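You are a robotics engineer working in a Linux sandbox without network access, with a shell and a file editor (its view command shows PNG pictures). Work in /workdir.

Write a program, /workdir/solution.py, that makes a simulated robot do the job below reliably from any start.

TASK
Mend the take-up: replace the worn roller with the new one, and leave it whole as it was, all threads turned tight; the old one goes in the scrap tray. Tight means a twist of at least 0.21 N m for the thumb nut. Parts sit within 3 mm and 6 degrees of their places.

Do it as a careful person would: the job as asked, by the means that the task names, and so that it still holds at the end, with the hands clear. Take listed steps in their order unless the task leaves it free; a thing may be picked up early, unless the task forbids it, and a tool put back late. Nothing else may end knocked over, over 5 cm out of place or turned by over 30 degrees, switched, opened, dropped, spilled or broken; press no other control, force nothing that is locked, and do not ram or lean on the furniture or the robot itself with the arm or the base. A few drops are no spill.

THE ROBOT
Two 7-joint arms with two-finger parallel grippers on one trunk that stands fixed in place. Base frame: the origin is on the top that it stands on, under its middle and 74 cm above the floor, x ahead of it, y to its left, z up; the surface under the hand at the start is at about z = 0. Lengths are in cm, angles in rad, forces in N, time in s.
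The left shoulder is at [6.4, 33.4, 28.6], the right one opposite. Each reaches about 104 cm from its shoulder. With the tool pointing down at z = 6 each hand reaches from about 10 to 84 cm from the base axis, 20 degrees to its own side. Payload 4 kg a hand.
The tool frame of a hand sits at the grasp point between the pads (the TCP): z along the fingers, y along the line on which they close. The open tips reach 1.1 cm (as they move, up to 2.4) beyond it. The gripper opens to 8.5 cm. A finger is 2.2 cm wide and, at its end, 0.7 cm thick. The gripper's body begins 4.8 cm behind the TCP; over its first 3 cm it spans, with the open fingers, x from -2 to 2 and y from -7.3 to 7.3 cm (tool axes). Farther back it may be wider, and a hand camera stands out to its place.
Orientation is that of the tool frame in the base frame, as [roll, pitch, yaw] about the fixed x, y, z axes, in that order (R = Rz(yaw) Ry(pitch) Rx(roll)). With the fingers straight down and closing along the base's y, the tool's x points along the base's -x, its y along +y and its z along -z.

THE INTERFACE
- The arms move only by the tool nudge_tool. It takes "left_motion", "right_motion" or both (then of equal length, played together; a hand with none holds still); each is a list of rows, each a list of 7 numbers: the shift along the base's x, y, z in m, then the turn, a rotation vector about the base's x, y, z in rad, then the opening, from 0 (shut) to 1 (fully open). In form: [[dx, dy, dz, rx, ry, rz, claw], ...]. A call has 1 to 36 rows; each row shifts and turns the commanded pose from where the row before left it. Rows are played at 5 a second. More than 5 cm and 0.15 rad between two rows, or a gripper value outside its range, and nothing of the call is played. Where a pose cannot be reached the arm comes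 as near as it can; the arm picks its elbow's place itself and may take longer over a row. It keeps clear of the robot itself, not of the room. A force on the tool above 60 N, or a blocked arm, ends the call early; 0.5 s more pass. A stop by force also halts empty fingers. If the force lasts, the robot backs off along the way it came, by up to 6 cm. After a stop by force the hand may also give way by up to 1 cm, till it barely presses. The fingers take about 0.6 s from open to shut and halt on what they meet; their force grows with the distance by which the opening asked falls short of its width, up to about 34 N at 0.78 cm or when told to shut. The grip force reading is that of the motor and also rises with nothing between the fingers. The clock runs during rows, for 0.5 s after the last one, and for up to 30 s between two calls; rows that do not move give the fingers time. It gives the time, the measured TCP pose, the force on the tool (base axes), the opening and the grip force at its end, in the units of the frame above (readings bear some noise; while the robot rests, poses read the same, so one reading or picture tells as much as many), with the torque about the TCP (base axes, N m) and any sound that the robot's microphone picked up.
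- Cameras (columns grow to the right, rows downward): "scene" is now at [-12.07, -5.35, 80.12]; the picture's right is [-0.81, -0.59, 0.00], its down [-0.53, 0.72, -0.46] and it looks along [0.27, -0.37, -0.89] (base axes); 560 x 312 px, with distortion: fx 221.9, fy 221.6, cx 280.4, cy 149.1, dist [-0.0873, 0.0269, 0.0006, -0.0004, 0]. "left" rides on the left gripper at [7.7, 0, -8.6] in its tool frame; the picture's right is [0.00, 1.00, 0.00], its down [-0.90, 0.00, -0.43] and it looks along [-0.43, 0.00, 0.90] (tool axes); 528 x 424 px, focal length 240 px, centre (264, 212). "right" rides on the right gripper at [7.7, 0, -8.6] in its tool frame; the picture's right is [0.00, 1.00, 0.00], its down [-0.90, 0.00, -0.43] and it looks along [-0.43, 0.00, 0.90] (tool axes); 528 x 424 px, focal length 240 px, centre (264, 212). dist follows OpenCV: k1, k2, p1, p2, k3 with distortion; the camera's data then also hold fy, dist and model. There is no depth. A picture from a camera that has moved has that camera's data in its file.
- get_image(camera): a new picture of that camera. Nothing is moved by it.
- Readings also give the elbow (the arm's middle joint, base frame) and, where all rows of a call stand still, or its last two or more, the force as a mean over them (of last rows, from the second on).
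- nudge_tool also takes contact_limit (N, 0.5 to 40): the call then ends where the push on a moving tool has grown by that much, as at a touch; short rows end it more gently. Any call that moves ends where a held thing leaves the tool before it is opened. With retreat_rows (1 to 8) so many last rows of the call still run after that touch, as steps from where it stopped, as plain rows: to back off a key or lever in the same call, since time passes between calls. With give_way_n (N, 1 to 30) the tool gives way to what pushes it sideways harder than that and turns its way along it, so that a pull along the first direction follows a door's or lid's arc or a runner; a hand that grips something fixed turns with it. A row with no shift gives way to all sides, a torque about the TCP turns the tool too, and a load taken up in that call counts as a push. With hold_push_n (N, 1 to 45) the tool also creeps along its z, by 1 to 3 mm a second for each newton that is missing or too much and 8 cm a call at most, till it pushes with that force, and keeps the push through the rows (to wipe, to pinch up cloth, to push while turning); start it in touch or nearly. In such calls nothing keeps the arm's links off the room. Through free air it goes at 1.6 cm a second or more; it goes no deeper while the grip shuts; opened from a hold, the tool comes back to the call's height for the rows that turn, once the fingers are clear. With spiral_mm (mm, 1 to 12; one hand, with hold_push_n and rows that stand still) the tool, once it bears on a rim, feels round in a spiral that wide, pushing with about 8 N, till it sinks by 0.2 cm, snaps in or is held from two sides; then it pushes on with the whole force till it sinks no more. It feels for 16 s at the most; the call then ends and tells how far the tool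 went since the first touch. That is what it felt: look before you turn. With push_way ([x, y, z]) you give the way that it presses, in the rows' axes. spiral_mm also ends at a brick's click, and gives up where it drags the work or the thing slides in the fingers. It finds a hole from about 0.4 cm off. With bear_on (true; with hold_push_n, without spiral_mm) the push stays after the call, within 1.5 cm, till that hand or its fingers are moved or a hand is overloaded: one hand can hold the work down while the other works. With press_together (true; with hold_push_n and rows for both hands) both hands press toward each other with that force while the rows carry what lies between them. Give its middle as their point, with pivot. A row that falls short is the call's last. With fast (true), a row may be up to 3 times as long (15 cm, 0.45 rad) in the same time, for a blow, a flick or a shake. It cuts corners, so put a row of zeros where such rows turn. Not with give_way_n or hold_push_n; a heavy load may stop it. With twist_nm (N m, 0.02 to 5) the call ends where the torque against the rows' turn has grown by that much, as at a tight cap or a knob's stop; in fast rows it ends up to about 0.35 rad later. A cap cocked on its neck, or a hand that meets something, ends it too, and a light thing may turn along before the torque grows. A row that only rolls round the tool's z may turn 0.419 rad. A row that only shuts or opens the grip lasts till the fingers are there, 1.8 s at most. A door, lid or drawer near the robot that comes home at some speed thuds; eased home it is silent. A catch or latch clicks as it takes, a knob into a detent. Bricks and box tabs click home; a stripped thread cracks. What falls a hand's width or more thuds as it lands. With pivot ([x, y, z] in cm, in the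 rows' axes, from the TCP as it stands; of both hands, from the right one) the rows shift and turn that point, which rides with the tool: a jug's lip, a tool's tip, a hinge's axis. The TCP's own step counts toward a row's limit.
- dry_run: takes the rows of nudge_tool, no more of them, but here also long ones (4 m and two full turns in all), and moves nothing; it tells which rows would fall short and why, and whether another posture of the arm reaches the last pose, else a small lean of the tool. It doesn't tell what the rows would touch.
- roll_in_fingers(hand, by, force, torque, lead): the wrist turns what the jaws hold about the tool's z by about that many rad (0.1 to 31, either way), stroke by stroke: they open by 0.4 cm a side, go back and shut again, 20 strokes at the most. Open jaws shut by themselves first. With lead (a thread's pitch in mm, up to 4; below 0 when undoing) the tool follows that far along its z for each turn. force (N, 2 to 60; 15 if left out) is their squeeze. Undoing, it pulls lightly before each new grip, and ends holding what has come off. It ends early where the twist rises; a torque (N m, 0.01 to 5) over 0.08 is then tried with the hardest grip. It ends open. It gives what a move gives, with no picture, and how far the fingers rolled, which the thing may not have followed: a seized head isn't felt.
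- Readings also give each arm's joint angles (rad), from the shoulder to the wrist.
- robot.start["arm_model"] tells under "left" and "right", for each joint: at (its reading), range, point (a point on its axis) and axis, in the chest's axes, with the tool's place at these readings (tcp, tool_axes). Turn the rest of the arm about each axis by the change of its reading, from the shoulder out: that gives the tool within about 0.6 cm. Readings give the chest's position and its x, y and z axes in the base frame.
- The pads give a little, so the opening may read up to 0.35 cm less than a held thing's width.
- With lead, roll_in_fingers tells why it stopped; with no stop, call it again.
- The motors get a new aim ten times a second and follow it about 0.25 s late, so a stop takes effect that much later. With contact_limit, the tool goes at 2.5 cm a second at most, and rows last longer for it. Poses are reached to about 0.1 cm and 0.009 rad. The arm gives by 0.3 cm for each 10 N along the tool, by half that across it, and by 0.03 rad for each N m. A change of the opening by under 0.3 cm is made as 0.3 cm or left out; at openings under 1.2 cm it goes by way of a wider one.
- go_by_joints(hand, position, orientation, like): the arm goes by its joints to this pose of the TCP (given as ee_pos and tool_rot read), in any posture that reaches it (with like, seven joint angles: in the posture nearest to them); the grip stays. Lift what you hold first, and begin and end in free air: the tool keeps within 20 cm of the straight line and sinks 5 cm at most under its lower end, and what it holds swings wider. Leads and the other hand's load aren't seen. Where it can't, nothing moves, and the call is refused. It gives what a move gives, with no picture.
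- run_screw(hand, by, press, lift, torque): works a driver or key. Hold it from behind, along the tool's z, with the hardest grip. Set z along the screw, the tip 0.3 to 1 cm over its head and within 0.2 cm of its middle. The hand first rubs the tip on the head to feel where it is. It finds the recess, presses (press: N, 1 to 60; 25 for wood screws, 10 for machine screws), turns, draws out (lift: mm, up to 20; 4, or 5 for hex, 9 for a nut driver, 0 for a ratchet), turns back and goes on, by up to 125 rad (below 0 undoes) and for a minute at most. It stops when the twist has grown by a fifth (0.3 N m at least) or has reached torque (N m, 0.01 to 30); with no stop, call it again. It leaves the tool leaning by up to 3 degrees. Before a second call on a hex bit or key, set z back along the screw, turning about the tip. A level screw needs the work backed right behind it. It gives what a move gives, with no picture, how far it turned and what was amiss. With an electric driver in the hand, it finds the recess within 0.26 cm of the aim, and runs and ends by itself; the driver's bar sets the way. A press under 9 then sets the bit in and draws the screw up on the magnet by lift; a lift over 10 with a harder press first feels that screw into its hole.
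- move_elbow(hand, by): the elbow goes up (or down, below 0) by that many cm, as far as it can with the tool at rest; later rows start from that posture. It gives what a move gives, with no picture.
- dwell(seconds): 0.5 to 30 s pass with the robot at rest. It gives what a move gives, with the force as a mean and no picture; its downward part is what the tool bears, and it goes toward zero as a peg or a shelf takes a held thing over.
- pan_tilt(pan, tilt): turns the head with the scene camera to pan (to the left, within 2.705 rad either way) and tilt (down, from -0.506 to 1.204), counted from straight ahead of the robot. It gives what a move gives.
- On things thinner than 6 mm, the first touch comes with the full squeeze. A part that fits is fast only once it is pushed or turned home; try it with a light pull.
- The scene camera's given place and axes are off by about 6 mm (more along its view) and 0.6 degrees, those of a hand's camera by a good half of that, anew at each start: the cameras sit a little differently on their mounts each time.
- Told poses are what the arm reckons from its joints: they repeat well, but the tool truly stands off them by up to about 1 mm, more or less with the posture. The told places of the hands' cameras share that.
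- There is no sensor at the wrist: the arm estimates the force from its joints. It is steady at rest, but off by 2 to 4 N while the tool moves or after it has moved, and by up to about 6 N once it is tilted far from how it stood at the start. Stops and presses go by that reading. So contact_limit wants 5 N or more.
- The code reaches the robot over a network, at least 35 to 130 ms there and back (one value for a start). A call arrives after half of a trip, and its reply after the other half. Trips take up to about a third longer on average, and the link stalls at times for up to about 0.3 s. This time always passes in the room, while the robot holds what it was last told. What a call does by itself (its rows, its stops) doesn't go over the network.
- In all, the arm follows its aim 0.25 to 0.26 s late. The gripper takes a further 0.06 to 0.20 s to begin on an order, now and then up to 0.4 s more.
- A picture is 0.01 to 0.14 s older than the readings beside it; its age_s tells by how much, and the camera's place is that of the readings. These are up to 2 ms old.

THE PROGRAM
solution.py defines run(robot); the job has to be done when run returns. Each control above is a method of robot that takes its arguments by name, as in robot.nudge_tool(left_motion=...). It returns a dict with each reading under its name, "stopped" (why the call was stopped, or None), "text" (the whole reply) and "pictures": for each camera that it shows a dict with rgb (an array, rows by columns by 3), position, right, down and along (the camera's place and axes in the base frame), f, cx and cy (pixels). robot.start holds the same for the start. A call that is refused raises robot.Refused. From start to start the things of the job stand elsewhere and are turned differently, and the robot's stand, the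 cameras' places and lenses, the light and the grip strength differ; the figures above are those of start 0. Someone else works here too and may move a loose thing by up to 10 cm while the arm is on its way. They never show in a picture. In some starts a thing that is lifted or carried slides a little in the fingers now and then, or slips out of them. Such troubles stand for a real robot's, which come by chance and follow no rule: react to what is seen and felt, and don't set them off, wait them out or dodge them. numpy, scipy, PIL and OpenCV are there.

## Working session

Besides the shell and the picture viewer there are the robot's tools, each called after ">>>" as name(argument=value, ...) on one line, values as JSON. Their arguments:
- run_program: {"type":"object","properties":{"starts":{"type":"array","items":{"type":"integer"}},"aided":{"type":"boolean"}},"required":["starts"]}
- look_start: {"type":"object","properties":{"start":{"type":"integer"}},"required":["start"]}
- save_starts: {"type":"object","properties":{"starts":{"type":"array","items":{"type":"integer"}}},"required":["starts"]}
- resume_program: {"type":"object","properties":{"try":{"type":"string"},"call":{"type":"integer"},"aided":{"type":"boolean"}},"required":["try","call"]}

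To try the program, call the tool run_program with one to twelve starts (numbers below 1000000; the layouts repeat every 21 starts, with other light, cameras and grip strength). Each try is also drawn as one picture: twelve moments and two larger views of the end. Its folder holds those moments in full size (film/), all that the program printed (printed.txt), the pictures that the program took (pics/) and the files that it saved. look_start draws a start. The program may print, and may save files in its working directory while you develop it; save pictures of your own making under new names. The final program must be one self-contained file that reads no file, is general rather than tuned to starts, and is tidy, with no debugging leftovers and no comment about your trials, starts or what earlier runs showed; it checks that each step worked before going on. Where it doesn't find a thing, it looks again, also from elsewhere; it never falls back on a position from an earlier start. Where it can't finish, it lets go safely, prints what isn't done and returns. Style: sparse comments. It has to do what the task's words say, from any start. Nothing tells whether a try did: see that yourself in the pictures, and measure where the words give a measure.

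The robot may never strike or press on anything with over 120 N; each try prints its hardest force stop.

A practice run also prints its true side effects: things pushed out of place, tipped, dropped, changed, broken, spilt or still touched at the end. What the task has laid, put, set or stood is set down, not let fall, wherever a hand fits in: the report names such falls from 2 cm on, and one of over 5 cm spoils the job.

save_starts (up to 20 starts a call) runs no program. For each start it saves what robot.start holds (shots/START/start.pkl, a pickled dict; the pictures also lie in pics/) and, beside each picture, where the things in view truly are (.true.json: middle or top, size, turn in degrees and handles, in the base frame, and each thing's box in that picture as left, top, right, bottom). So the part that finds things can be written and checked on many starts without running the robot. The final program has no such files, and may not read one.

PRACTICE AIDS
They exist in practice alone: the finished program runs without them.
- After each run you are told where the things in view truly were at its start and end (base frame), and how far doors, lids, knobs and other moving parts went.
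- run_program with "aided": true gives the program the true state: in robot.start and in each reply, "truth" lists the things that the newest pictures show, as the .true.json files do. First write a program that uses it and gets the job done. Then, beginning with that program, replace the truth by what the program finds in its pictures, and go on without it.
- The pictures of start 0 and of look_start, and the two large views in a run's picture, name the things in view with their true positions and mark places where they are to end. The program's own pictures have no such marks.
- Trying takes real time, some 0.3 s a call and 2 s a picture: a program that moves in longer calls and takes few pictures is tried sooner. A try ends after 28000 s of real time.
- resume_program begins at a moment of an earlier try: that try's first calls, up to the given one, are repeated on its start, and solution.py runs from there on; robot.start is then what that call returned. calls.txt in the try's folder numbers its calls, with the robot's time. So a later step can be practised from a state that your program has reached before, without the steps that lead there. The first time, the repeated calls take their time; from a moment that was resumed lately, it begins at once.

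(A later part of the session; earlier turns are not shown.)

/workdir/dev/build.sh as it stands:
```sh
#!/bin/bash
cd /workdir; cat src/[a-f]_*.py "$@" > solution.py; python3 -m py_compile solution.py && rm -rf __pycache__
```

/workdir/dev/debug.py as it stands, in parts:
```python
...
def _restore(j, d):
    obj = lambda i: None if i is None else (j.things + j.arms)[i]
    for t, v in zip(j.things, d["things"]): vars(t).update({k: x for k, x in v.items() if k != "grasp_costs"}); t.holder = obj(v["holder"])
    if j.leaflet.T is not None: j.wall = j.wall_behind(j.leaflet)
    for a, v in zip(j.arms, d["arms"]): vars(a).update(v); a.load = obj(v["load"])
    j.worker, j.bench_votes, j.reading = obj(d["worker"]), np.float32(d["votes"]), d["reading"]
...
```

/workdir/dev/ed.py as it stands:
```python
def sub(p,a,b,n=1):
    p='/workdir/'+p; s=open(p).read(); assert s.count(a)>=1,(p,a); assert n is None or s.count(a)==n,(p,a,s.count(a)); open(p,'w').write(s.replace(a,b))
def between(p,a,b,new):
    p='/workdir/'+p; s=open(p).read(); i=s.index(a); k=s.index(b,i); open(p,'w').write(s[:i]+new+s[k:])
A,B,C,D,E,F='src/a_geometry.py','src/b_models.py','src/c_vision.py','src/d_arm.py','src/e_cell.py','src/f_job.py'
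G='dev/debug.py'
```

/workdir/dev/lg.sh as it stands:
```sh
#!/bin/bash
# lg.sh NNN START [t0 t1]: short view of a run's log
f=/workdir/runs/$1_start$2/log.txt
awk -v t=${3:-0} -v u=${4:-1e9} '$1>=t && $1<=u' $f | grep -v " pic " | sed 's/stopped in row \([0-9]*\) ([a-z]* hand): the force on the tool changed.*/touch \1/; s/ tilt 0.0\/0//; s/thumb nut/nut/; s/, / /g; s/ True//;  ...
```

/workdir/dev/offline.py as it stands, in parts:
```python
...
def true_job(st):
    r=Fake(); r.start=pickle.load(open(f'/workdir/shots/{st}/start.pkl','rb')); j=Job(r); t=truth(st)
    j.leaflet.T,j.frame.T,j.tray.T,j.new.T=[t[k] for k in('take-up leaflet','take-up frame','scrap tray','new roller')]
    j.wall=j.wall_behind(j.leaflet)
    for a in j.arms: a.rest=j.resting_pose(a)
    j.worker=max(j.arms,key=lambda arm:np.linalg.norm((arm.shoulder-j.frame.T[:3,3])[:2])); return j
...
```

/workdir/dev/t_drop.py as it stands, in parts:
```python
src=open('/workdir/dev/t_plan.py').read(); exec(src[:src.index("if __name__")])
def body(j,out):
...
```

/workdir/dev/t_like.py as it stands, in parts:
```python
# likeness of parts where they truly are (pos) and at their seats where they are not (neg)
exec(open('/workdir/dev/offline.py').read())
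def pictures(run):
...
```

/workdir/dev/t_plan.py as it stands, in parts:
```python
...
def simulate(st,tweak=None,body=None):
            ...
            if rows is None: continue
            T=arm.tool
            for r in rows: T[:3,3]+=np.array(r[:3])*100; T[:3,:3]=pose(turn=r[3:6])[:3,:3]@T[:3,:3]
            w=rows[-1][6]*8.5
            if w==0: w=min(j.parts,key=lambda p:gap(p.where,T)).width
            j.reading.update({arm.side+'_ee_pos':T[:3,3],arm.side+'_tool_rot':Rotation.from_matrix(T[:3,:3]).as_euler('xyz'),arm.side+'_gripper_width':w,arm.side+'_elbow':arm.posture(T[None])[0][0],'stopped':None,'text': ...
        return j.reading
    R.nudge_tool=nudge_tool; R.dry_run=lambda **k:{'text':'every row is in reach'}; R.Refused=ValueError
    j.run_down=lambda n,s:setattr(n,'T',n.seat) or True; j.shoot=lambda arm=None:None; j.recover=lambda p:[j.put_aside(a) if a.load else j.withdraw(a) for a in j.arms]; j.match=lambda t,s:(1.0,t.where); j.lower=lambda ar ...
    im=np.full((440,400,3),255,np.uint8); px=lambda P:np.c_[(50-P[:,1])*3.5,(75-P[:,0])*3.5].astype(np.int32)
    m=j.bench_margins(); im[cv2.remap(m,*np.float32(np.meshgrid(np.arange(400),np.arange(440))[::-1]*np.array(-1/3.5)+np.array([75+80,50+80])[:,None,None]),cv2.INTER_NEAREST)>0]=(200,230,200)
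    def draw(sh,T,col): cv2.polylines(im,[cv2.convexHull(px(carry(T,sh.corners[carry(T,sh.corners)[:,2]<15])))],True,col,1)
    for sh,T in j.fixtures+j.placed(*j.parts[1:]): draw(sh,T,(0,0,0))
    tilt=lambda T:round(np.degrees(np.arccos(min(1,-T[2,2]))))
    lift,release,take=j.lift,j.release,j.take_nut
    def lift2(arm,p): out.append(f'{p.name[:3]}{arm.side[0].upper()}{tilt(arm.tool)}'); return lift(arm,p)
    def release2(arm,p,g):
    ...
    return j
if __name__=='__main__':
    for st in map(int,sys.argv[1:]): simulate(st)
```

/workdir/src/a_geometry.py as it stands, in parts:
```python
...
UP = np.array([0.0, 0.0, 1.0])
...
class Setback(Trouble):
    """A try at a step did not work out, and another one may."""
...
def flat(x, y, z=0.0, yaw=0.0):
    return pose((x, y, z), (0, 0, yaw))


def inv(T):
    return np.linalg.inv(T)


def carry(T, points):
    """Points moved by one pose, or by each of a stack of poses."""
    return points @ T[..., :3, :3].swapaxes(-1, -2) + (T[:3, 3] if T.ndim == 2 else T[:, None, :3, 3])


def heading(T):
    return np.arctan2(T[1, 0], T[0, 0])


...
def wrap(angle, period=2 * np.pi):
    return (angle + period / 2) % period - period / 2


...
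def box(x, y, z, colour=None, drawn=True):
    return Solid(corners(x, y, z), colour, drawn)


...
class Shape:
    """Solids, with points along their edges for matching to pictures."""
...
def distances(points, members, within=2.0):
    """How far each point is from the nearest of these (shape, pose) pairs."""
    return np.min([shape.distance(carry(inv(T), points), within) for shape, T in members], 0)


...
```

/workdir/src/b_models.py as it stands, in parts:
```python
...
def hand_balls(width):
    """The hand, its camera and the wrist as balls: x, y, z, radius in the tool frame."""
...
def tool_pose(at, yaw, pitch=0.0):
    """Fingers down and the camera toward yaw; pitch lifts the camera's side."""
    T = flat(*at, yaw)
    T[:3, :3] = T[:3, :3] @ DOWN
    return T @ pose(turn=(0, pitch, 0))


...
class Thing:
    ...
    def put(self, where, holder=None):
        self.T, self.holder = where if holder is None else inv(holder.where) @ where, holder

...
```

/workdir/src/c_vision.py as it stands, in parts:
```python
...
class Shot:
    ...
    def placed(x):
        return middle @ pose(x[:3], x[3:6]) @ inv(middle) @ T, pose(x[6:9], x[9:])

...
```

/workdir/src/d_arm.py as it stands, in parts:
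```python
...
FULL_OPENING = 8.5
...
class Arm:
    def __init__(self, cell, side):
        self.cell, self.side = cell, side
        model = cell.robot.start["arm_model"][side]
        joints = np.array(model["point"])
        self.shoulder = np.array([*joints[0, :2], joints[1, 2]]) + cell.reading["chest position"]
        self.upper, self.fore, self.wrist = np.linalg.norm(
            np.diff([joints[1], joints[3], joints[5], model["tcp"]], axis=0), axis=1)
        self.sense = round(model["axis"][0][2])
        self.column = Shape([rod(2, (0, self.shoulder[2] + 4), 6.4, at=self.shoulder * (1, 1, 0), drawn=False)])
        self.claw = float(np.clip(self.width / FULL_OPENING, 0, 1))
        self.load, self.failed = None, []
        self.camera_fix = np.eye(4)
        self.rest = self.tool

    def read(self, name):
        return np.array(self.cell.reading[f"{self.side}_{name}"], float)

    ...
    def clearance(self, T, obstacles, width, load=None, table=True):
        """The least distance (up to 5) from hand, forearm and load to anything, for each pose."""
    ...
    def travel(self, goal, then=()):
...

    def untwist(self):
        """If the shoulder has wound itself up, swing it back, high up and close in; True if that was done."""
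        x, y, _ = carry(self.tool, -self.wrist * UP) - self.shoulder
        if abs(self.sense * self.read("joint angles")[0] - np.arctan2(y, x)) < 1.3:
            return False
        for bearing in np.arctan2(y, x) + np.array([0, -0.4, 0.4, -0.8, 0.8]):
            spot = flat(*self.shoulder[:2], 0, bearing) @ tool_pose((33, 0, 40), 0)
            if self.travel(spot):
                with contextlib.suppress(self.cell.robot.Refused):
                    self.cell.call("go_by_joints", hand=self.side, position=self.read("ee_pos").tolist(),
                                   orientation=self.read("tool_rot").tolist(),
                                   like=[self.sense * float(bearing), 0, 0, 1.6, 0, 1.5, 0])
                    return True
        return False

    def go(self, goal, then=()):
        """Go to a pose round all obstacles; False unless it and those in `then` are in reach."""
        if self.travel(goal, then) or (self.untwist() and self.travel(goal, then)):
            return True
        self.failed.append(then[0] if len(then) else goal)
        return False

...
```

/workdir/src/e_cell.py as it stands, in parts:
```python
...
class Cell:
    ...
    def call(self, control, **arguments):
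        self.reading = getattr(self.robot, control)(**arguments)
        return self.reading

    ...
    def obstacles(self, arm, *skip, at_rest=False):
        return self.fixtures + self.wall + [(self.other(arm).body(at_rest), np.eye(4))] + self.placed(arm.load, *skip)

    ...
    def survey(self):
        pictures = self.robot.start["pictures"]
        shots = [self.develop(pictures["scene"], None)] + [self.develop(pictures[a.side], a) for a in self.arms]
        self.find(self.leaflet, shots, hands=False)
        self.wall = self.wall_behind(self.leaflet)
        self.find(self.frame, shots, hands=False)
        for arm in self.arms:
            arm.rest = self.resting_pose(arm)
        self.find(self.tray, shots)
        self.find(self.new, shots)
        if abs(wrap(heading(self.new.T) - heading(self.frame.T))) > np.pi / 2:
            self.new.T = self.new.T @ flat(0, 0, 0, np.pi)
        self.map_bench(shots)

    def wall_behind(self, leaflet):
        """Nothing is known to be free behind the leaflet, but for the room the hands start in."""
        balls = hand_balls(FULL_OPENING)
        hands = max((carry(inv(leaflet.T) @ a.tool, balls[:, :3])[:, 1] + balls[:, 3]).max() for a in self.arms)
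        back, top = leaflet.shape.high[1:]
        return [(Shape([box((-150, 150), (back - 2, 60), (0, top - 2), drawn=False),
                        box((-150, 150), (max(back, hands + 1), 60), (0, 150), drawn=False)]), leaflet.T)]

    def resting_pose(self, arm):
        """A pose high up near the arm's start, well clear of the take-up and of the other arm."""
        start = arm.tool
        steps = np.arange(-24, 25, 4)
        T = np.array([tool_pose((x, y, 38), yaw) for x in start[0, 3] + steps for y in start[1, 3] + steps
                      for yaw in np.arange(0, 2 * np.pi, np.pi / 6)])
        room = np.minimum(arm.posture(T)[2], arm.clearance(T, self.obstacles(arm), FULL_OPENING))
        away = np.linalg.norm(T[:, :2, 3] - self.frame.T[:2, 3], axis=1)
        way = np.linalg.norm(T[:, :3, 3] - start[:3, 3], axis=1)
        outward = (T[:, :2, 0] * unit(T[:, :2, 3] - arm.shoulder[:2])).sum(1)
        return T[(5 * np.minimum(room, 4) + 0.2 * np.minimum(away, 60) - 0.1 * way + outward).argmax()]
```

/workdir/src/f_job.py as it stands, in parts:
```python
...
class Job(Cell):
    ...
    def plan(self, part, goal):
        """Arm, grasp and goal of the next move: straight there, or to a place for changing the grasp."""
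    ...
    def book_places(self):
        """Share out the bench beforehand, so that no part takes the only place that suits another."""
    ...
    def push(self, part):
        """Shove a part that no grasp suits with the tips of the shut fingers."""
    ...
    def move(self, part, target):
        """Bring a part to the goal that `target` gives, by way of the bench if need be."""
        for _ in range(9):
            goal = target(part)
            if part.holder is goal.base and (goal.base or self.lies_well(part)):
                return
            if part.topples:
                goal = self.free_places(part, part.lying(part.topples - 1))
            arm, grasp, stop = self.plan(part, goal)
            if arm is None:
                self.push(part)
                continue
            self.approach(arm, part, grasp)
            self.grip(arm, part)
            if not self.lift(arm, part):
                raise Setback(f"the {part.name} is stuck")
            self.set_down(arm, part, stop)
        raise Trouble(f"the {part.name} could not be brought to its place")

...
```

View /tmp/m.png

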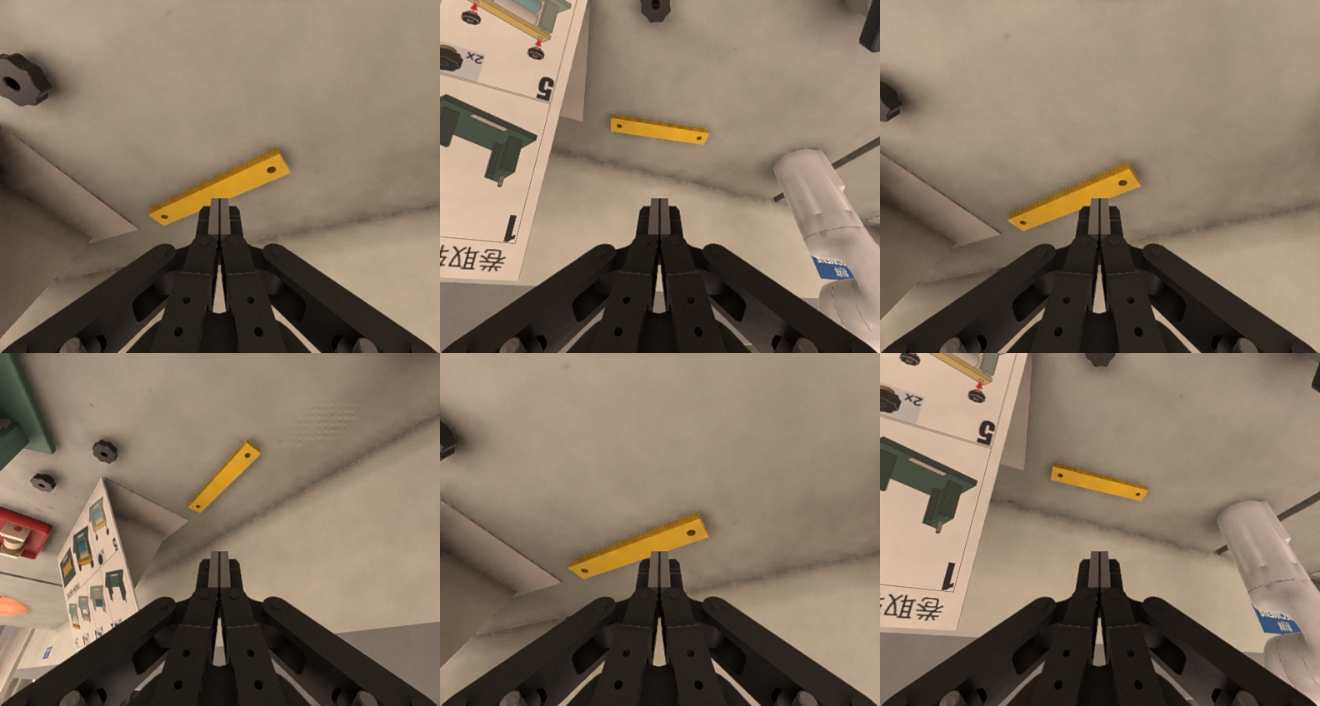

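```bash
cd /workdir; cp -r src /tmp/src_bak4; python3 - <<'E'
exec(open('dev/ed.py').read())
between(D,"    def untwist(self):","    def go(self",'''    def bearing(self):
        """The direction from the shoulder to the wrist, and whether the shoulder has wound itself away from it."""
        x, y, _ = carry(self.tool, -self.wrist * UP) - self.shoulder
        return np.arctan2(y, x), abs(self.sense * self.read("joint angles")[0] - np.arctan2(y, x)) > 1.3

    def untwist(self):
        """If the shoulder has wound itself up, swing it back high in the air; True if that was done."""
        now, wound = self.bearing()
        if not wound:
            return False
        for reach, bearing in itertools.product((40, 45), now + np.array([0, -0.4, 0.4, -0.8, 0.8])):
            spot = flat(*self.shoulder[:2], 0, bearing) @ tool_pose((reach, 0, 40), 0)
            if self.clearance(spot[None], self.cell.obstacles(self), FULL_OPENING)[0] > 4.5 and self.travel(spot):
                with contextlib.suppress(self.cell.robot.Refused):
                    self.cell.call("go_by_joints", hand=self.side, position=self.read("ee_pos").tolist(),
                                   orientation=self.read("tool_rot").tolist(),
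                                   like=[self.sense * float(bearing), 0.3, 0, 1.25, 0, 1.6, 0])
                if not self.bearing()[1]:
                    return True
        return False

''')
sub(D,"        self.rest = self.tool\n","        self.start = self.rest = self.tool\n")
between(E,"    def wall_behind(self","    def resting_pose",'''    def assume_wall(self, *parts):
        """Nothing is known to be free behind the leaflet, but for the room round these parts and the hands' start."""
        def depth(T, points):
            return carry(inv(self.leaflet.T) @ T, points)[:, 1]

        back, top = self.leaflet.shape.high[1:]
        balls = hand_balls(FULL_OPENING)
        low = max([back - 2] + [depth(part.where, part.bulk).max() + 5 for part in parts])
        high = max([back, low] + [(depth(arm.start, balls[:, :3]) + balls[:, 3]).max() + 1 for arm in self.arms])
        self.wall = [(Shape([box((-150, 150), (low, 90), (0, top - 2), drawn=False),
                             box((-150, 150), (high, 90), (0, 150), drawn=False)]), self.leaflet.T)]

''')
sub(E,"self.wall = self.wall_behind(self.leaflet)","self.assume_wall()")
sub(E,'''        start = arm.tool
        steps = np.arange(-24''','''        start = arm.start
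        steps = np.arange(-24''')
sub(F,'''            arm, grasp, stop = self.plan(part, goal)
            if arm is None:
''','''            self.assume_wall()
            arm, grasp, stop = self.plan(part, goal)
            if arm is None:
                self.assume_wall(part)
                arm, grasp, stop = self.plan(part, goal)
            if arm is None:
''')
sub(G,"j.wall = j.wall_behind(j.leaflet)","j.assume_wall()")
sub('dev/offline.py',"j.wall=j.wall_behind(j.leaflet)","j.assume_wall()")
E
awk 'length>120' src/*.py; sed -n 98,112p src/e_cell.py
```

```text
        views = {}
        for (*_, yaw), tool in zip(itertools.compress(options, good), T[good]):
            eye = carry(tool, CAMERA)
            sights = (shape.depth(carry(inv(at), eye), carry(inv(at), point[None])) for shape, at in obstacles)
            if all(sight.min() > 0.8 for sight in sights):
                views.setdefault(yaw, tool)
        return list(views.values())

    def take_turn(self, arm):
        """Make room for an arm by sending the other one to its rest."""
        other = self.other(arm)
        if not (other.retire() or (arm.retire() and other.retire())):
            raise Setback(f"the {other.side} arm cannot get out of the way")

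    def look_at(self, point, distance):
```

```bash
cd /workdir; cat > dev/t_wall.py <<'E'
src=open('/workdir/dev/t_plan.py').read(); exec(src[:src.index("if __name__")])
def body(j,out):
    """Each loose part is shifted by up to 10 cm toward the wall when it is about to be taken."""
    rng=np.random.default_rng(st+int(os.environ.get('SEED',0))); j.book_places(); ap=j.approach; done=set()
    n,real=(np.array([1,0,0]),63) if abs(wrap(heading(j.leaflet.T)+np.pi/2))<0.35 else (np.array([.707,.707,0]),43)
    def approach(arm,part,grasp,then=()):
        if part.holder is None and part not in done:
            done.add(part); c=[]
            for _ in range(100):
                a=rng.uniform(0,7); T=flat(*(rng.uniform(4,10)*np.array([np.cos(a),np.sin(a)])))@part.T
                B=carry(T,part.bulk); r=distances(B,j.fixtures+j.placed(part),7).min()
                if r>1 and (B@n).max()<real-1: c.append((distances(B,j.wall,50).min(),T))
            if c:
                r,T=min(c,key=lambda x:x[0])
                if r<4: part.put(T); out.append('(w%.1f real%.0f)'%(r,real-(carry(T,part.bulk)@n).max())); raise Setback('')
        return ap(arm,part,grasp,then)
    j.approach=approach
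    for name,f in list(j.steps())[2:]: f()
for st in map(int,sys.argv[1:]): simulate(st,body=body)
E
cat dev/par.sh; python3 - <<'E'
exec(open('dev/ed.py').read())
sub('dev/t_plan.py',"j.run_down=lambda n,s:","j.stands_fast=lambda *a:True; [setattr(a,'untwist',lambda:False) for a in j.arms]; j.run_down=lambda n,s:")
E
export OMP_NUM_THREADS=1 OPENBLAS_NUM_THREADS=1; dev/par.sh dev/t_wall.py $(seq 0 20) 2>&1 | cut -c1-330
```

```text
#!/bin/bash
# par.sh script args...: the args split over two processes
export OMP_NUM_THREADS=1 OPENBLAS_NUM_THREADS=1; s=$1; shift; a=(); b=(); i=0
for x in "$@"; do if (( i++ % 2 )); then b+=($x); else a+=($x); fi; done
python3 $s "${a[@]}" > /tmp/pa.txt 2>&1 & python3 $s "${b[@]}" > /tmp/pb.txt 2>&1; wait; cat /tmp/pa.txt /tmp/pb.txt | sort -s -n -k1,1
0 157 firL0/0 67 secL0/0 briL0/0 steL0/0 worL0/0 (w-1.0 real8) [.] worR0/0 newR0/0 newL0/0 steL0/0 briL0/0 secL0/0 -67 firL0/0 -157 22s
1 157 firL0/0 67 secL0/0 briL0/0 steL0/0 worL0/0 worR0/0 newL14/14 steL0/0 briL0/0 secL0/0 -67 firL0/0 -157 13s
2 67 firL0/0 157 secL0/0 briL0/0 steL0/0 worL0/0 worR0/0 newR25/25 newL0/0 steL0/0 briL0/0 secL0/0 -157 firL0/0 -112 23s
3 157 firL0/0 157 secL0/0 briL0/0 steL0/0 worL0/0 worR0/0 newR0/0 newL0/0 steL0/0 briL0/0 secL0/0 -157 firL0/0 -157 19s
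4 157 firL0/0 157 secL0/0 briL0/0 steL0/0 worL0/0 (w-3.5 real9) [.] worR0/0 newR0/0 newL0/0 steL0/0 (w3.1 real15) [.] briL12/12 secL0/0 -157 firL0/0 -157 23s
5 157 firL0/0 67 secL0/0 briL0/0 steL0/0 worL0/0 (w4.0 real12) [.] worR12/12 newR0/0 newL0/0 steL0/0 briL0/0 secL0/0 -67 firL0/0 -157 21s
6 157 firL0/0 67 secL0/0 briL0/0 steL0/0 worL0/0 (w-4.2 real6) [.] worL25/25 newL14/14 (w-2.2 real8) [.] steL16/16 briL0/0 secL0/0 -67 firL0/0 -157 20s
7 157 firL0/0 67 secL0/0 briL12/12 steL0/0 worL0/0 worR0/0 newL24/24 steL0/0 (w-1.2 real10) [.] briR12/12 briR24/24 briL12/12 secL0/0 -67 firL0/0 -157 21s
8 157 firR0/0 157 secR0/0 briR0/0 steR8/8 worR12/12 newL0/0 newR12/12 steR8/8 briR0/0 secR0/0 -157 firR0/0 -157 17s
9 157 firL0/0 157 secL0/0 briL0/0 steL0/0 worL0/0 (w-3.2 real10) [.] worR28/28 newR0/0 newL0/0 steL0/0 briL0/0 secL0/0 -157 firL0/0 -157 22s
10 157 firL0/0 67 secL0/0 briL0/0 steL0/0 worL0/0 (w-4.2 real8) [.] worL29/29 newL0/0 steL0/0 (w-1.2 real10) [.] briL24/24 briL0/0 secL0/0 -67 firL0/0 -157 18s
11 157 firL0/0 157 secL0/0 briL0/0 steL0/0 worL0/0 worR0/0 newL24/24 steL0/0 briL0/0 secL0/0 -157 firL0/0 -157 20s
12 157 firL0/0 157 secL0/0 briL0/0 steL0/0 worL0/0 (w-2.3 real4) [.] worR25/25 newR8/8 newL0/0 steL0/0 briL0/0 secL0/0 -157 firL0/0 -157 26s
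13 157 firL0/0 157 secL0/0 briL12/12 steL0/0 worL0/0 worR0/0 newL24/24 steL0/0 (w-1.2 real12) [.] briR12/12 briL12/12 secL0/0 -157 firL0/0 -157 17s
14 157 firL0/0 157 secL0/0 briL0/0 steL0/0 worL14/14 (w-1.8 real15) [.] worR14/14 newR0/0 newL14/14 steL0/0 briL0/0 secL0/0 -157 firL0/0 -157 17s
15 157 firL0/0 67 secL0/0 briL0/0 steL0/0 worL0/0 (w-4.2 real3) [.] worR25/25 newR8/8 newL0/0 steL0/0 briL0/0 secL0/0 -67 firL0/0 -157 30s
16 157 firL0/0 157 secL0/0 briL12/12 steL8/8 worL0/0 worR0/0 newR8/8 newL0/0 steL8/8 briL12/12 secL0/0 -157 firL0/0 -157 17s
17 157 firL0/0 67 secL0/0 briL0/0 steL0/0 worL0/0 worR0/0 newR16/16 newL12/12 steL0/0 briL0/0 secL0/0 -67 firL0/0 -157 22s
18 157 firL0/0 157 secL0/0 briL0/0 steL0/0 worL0/0 (w-0.4 real4) [.] worR8/8 newL12/12 steL0/0 (w0.2 real6) [.] briL24/24 secL0/0 -157 firL0/0 -157 24s
19 67 firR0/0 157 secR0/0 briR0/0 steR0/0 worR12/12 newR14/14 steR0/0 (w1.2 real9) [.] briL0/0 briR0/0 secR0/0 -157 firR0/0 -67 18s
20 157 firL0/0 157 secL0/0 briL0/0 steL0/0 worL0/0 (w-1.0 real4) [.] worR25/25 newL14/14 steL0/0 briL0/0 secL0/0 -157 firL0/0 -157 19s
```

```bash
cd /workdir; python3 - <<'E'
exec(open('dev/ed.py').read())
sub(E,'''    def assume_wall(self, *parts):
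        """Nothing is known to be free behind the leaflet, but for the room round these parts and the hands' start."""
''','''    def assume_wall(self, part=None, spare=0):
        """Take nothing for free behind the leaflet but where the hands started, and `spare` cm behind a part."""
''')
sub(E,"low = max([back - 2] + [depth(part.where, part.bulk).max() + 5 for part in parts])","low = max(back - 2, depth(part.where, part.bulk).max() + spare if spare else 0)")
sub(F,'''            self.assume_wall()
            arm, grasp, stop = self.plan(part, goal)
            if arm is None:
                self.assume_wall(part)
                arm, grasp, stop = self.plan(part, goal)
            if arm is None:
                self.push(part)
''','''            for spare in (0, 3, 6):
                self.assume_wall(part, spare)
                arm, grasp, stop = self.plan(part, goal)
                if arm:
                    break
            else:
                self.push(part)
''')
E
awk 'length>120' src/*.py; dev/par.sh dev/t_wall.py 4 6 7 9 10 12 15 18 20 13 2>&1 | cut -c1-330; dev/build.sh dev/debug.py
```

```text
4 157 firL0/0 157 secL0/0 briL0/0 steL0/0 worL0/0 (w-3.5 real9) [.] worR12/12 newR0/0 newL0/0 steL0/0 (w3.1 real15) [.] briL12/12 secL0/0 -157 firL0/0 -157 23s
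6 157 firL0/0 67 secL0/0 briL0/0 steL0/0 worL0/0 (w-4.2 real6) [.] worL25/25 newL14/14 (w-2.2 real8) [.] steL16/16 briL0/0 secL0/0 -67 firL0/0 -157 20s
7 157 firL0/0 67 secL0/0 briL12/12 steL0/0 worL0/0 worR0/0 newL24/24 steL0/0 (w-1.2 real10) [.] briR12/12 briR24/24 briL12/12 secL0/0 -67 firL0/0 -157 21s
9 157 firL0/0 157 secL0/0 briL0/0 steL0/0 worL0/0 (w-3.2 real10) [.] worR28/28 newR0/0 newL0/0 steL0/0 briL0/0 secL0/0 -157 firL0/0 -157 21s
10 157 firL0/0 67 secL0/0 briL0/0 steL0/0 worL0/0 (w-4.2 real8) [.] worL29/29 newL0/0 steL0/0 (w-1.2 real10) [.] briL24/24 briL0/0 secL0/0 -67 firL0/0 -157 19s
12 157 firL0/0 157 secL0/0 briL0/0 steL0/0 worL0/0 (w-2.3 real4) [.] worR25/25 newR8/8 newL0/0 steL0/0 briL0/0 secL0/0 -157 firL0/0 -157 25s
13 157 firL0/0 157 secL0/0 briL12/12 steL0/0 worL0/0 worR0/0 newL24/24 steL0/0 (w-1.2 real12) [.] briR12/12 briL12/12 secL0/0 -157 firL0/0 -157 16s
15 157 firL0/0 67 secL0/0 briL0/0 steL0/0 worL0/0 (w-4.2 real3) [.] worR25/25 newR8/8 newL0/0 steL0/0 briL0/0 secL0/0 -67 firL0/0 -157 27s
18 157 firL0/0 157 secL0/0 briL0/0 steL0/0 worL0/0 (w-0.4 real4) [.] worR8/8 newL12/12 steL0/0 (w0.2 real6) [.] briL24/24 secL0/0 -157 firL0/0 -157 21s
20 157 firL0/0 157 secL0/0 briL0/0 steL0/0 worL0/0 (w-1.0 real4) [.] worR25/25 newL14/14 steL0/0 briL0/0 secL0/0 -157 firL0/0 -157 19s
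```

```bash
cd /workdir; for s in 109 115 118; do echo == $s; cat runs/039_start$s/printed.txt; done; grep -n "PRINT" runs/039_start109/log.txt runs/039_start118/log.txt | cut -c1-150
```

```text
== 109
517 Trying again: the new roller slipped out of the fingers.
688 Trying again: the bridge bar is not where it was.
768 Trying again: the bridge bar slipped out of the fingers.
817 Trying again: the bridge bar is not where it was.
834 Trying again: the fingers missed the bridge bar.
1220 The take-up is mended.
== 115
1018 The take-up is mended.
== 118
414 Trying again: the steel roller did not go down into its place.
500 Trying again: the worn roller is not where it was.
1039 The take-up is mended.
runs/039_start109/log.txt:135: 517.0 PRINT Trying again: the new roller slipped out of the fingers.
runs/039_start109/log.txt:201: 687.8 PRINT Trying again: the bridge bar is not where it was.
runs/039_start109/log.txt:232: 768.0 PRINT Trying again: the bridge bar slipped out of the fingers.
runs/039_start109/log.txt:254: 817.3 PRINT Trying again: the bridge bar is not where it was.
runs/039_start109/log.txt:265: 833.7 PRINT Trying again: the fingers missed the bridge bar.
runs/039_start109/log.txt:370:1220.3 PRINT The take-up is mended.
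runs/039_start118/log.txt:95: 414.1 PRINT Trying again: the steel roller did not go down into its place.
runs/039_start118/log.txt:125: 499.9 PRINT Trying again: the worn roller is not where it was.
runs/039_start118/log.txt:285:1039.3 PRINT The take-up is mended.
```

```bash
cd /workdir; dev/lg.sh 039 109 755 900; echo; dev/lg.sh 039 118 385 445
```

```text
 757.2  track bridge bar L0.95 at [23.9 6.0 0.6] err [-0.01 -0.06 0.0] yaw -0.4 
 763.9  lift 2.99 35.6
 763.9 call 389 stopped in row 18 (left hand): the held thing left the tool[]
 768.0 TROUBLE call 389 the bridge bar slipped out of the fingers
 768.0 PRINT Trying again: the bridge bar slipped out of the fingers.
 772.0  track bridge bar False L0.24 at [13.4 -16.6 15.0] err [-0.83 -1.6 4.29] yaw -0.6 tilt 0.2/0 
 772.0  traces ['0.85 [16.0 -14.0 2.0] 1.0' '0.81 [13.0 -13.0 3.0] 1.0' '0.81 [14.0 -14.0 2.0] 1.0']
 772.0  retire right [-0.75 0.57 -0.0 0.84 -0.0 1.73 0.22] [-0.0 -0.0 -0.0]
 780.4  traces ['0.80 [14.0 -15.0 13.0] 1.0' '0.76 [14.0 -15.0 12.0] 1.0' '0.66 [15.0 -15.0 12.0] 1.0']
 780.4  retire right [-0.75 0.57 -0.0 0.84 -0.0 1.73 0.22] [-0.0 -0.0 -0.0]
 788.1  traces ['0.87 [14.0 -13.0 3.0] 1.0' '0.87 [14.0 -13.0 5.0] 1.0' '0.86 [14.0 -15.0 11.0] 1.0']
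 788.1  retire right [-0.75 0.57 -0.0 0.84 -0.0 1.73 0.22] [-0.0 -0.0 -0.0]
 797.1  traces ['0.84 [14.0 -15.0 11.0] 1.0' '0.78 [14.0 -15.0 11.0] 1.0' '0.71 [12.0 -13.0 3.0] 0.0']
 797.1  retire right [-0.75 0.57 -0.0 0.84 -0.0 1.73 0.22] [-0.0 -0.0 -0.0]
 805.9  traces ['0.86 [14.0 -15.0 11.0] 0.9' '0.86 [14.0 -15.0 11.0] 1.0' '0.85 [14.0 -15.0 11.0] 1.0']
 805.9  HUNT bridge bar at [13.9 -14.8 10.8] err [-0.3 0.17 0.15] yaw -2.8 tilt 18.3/0 ASKEW 
 805.9 PLAN call 409 bridge bar left tilt 18.0 to [13.3 -16.8 10.7] take-up 
 805.9  retire right [-0.75 0.57 -0.0 0.84 -0.0 1.73 0.22] [-0.0 -0.0 -0.0]
 816.0  track bridge bar False L0.00 at [13.9 -14.8 10.8] err [-0.3 0.17 0.15] yaw -2.8 tilt 18.3/0 
 817.3 TROUBLE call 415 the bridge bar is not where it was
 817.3 PRINT Trying again: the bridge bar is not where it was.
 818.4  track bridge bar L0.59 at [14.1 -15.1 11.1] err [-0.08 -0.09 0.41] yaw -3.6 tilt 17.7/0 
 818.4 PLAN call 417 bridge bar left tilt 18.0 to [13.3 -16.8 10.7] take-up 
 818.4  retire right [-0.75 0.57 -0.0 0.84 -0.0 1.73 0.22] [-0.0 -0.0 -0.0]
 822.2  track bridge bar L0.63 at [14.0 -15.2 11.7] err [-0.16 -0.19 0.95] yaw -2.9 tilt 20.6/0 
 827.4  track bridge bar L0.54 at [14.1 -15.2 11.1] err [-0.07 -0.17 0.45] yaw -3.7 tilt 14.3/0 
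 831.6 call 429 stopped in row 1 (left hand): the held thing left the tool[]
 833.7 TROUBLE call 429 the fingers missed the bridge bar
 833.7 PRINT Trying again: the fingers missed the bridge bar.
 837.9  track bridge bar False L0.00 at [14.1 -15.2 11.1] err [-2.67 -8.07 10.55] yaw -1.7 tilt 14.3/0 
 837.9  traces ['0.92 [17.0 -7.0 1.0] 1.0' '0.92 [17.0 -7.0 1.0] 1.0' '0.92 [17.0 -7.0 1.0] 1.0']
 837.9  retire right [-0.75 0.57 -0.0 0.84 -0.0 1.73 0.22] [-0.0 -0.0 -0.0]
 846.9  traces ['0.93 [17.0 -7.0 1.0] 1.0' '0.93 [17.0 -7.0 1.0] 1.0' '0.93 [17.0 -7.0 1.0] 1.0']
 846.9  HUNT bridge bar at [16.7 -7.1 0.6] err [-0.05 -0.01 0.0] yaw -0.2  
 846.9 PLAN call 437 bridge bar left tilt 0.0 to [13.3 -16.8 10.7] take-up 
 846.9  retire right [-0.75 0.57 -0.0 0.84 -0.0 1.73 0.22] [-0.0 -0.0 -0.0]
 858.0  track bridge bar L0.95 at [16.8 -7.2 0.6] err [-0.03 -0.06 0.0] yaw -0.2 
 862.9  track bridge bar L0.95 at [16.8 -7.1 0.6] err [-0.03 -0.04 0.0] yaw -0.2 
 869.8  lift 2.99 35.5
 875.6  track bridge bar L0.92 at [13.3 -16.9 15.1] err [0.06 -0.06 0.08] yaw -0.5 tilt 0.3/0 rel [0.0 0.03 1.91]
 875.6  track take-up L0.88 at [13.3 -16.8 -0.0] err [-0.03 0.0 -0.0] yaw -0.4 
 878.2  track bridge bar L0.93 at [13.3 -16.8 14.0] err [-0.03 -0.01 0.1] yaw -0.4 tilt 0.4/0 rel [0.02 0.02 1.9]
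 878.2  track take-up L0.89 at [13.3 -16.8 -0.0] err [-0.04 0.01 -0.0] yaw -0.4 
 879.5 call 459 touch 19
 883.9  lower [0.05 0.04 0.04] [0.2 -1.8 -0.2]
 887.8  track take-up L0.84 at [13.3 -16.8 -0.0] err [-0.04 -0.0 -0.0] yaw -0.4 
 887.8  track bridge bar L0.95 at [13.3 -16.8 10.7] err [-0.04 -0.1 -0.0] yaw -0.4 rel [-0.0 0.0 10.7]
 887.8 STEP 10 screw the second nut on tight call 463
 887.8 PLAN call 463 second nut left tilt 0.0 to [6.1 -14.7 13.3] take-up 
 887.8  retire right [-0.75 0.57 -0.0 0.84 -0.0 1.73 0.22] [-0.0 -0.0 -0.0]
 892.8  track second nut L0.53 at [24.7 -4.9 1.1] err [0.25 -0.54 0.0] yaw -1.9 

 385.6  track take-up L0.87 at [12.9 -15.1 -0.0] err [0.13 0.09 -0.0] yaw 0.0 
 385.6  track steel roller L0.90 at [12.9 -15.1 7.9] err [0.13 0.09 -0.0] yaw 0.0 rel [0.0 0.0 7.9]
 391.4  track take-up L0.81 at [12.9 -15.1 -0.0] err [0.14 0.09 -0.0] yaw 0.1 
 391.4  track steel roller L0.89 at [12.9 -15.1 7.9] err [0.14 0.09 0.0] yaw 0.1 rel [0.0 0.0 7.9]
 402.1  lift 3.72 41.1
 408.0  track steel roller False L0.59 at [26.0 -28.0 4.5] err [-0.04 -0.08 0.91] yaw 0.1 tilt 0.3/0 rel [0.01 0.0 1.31]
 410.3 call 177 touch 2
 411.4 call 178 touch 4
 412.8  lower False [-0.01 -0.08 0.94] [-0.4 1.6 -2.4]
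 414.1 TROUBLE call 179 the steel roller did not go down into its place
 414.1 PRINT Trying again: the steel roller did not go down into its place.
 426.7  track steel roller L0.67 at [-4.1 -17.8 3.8] err [-0.0 0.16 0.44] yaw -0.5 tilt 4.2/0 rel [-0.14 -0.1 2.15]
 429.1 call 186 touch 4
 430.5  lower [0.04 -0.04 0.5] [0.8 -0.9 -2.3]
 434.4  track steel roller L0.82 at [-3.9 -18.1 2.1] err [0.12 0.05 0.01] yaw 0.1 
 434.4 STEP 6 put the worn roller in the scrap tray call 190
 434.4 PLAN call 190 worn roller left tilt 0.0 to [36.0 -28.0 2.1] None 
 434.4  retire right [-0.67 0.48 0.06 1.0 -0.03 1.67 0.2] [0.0 0.0 -0.0]
```

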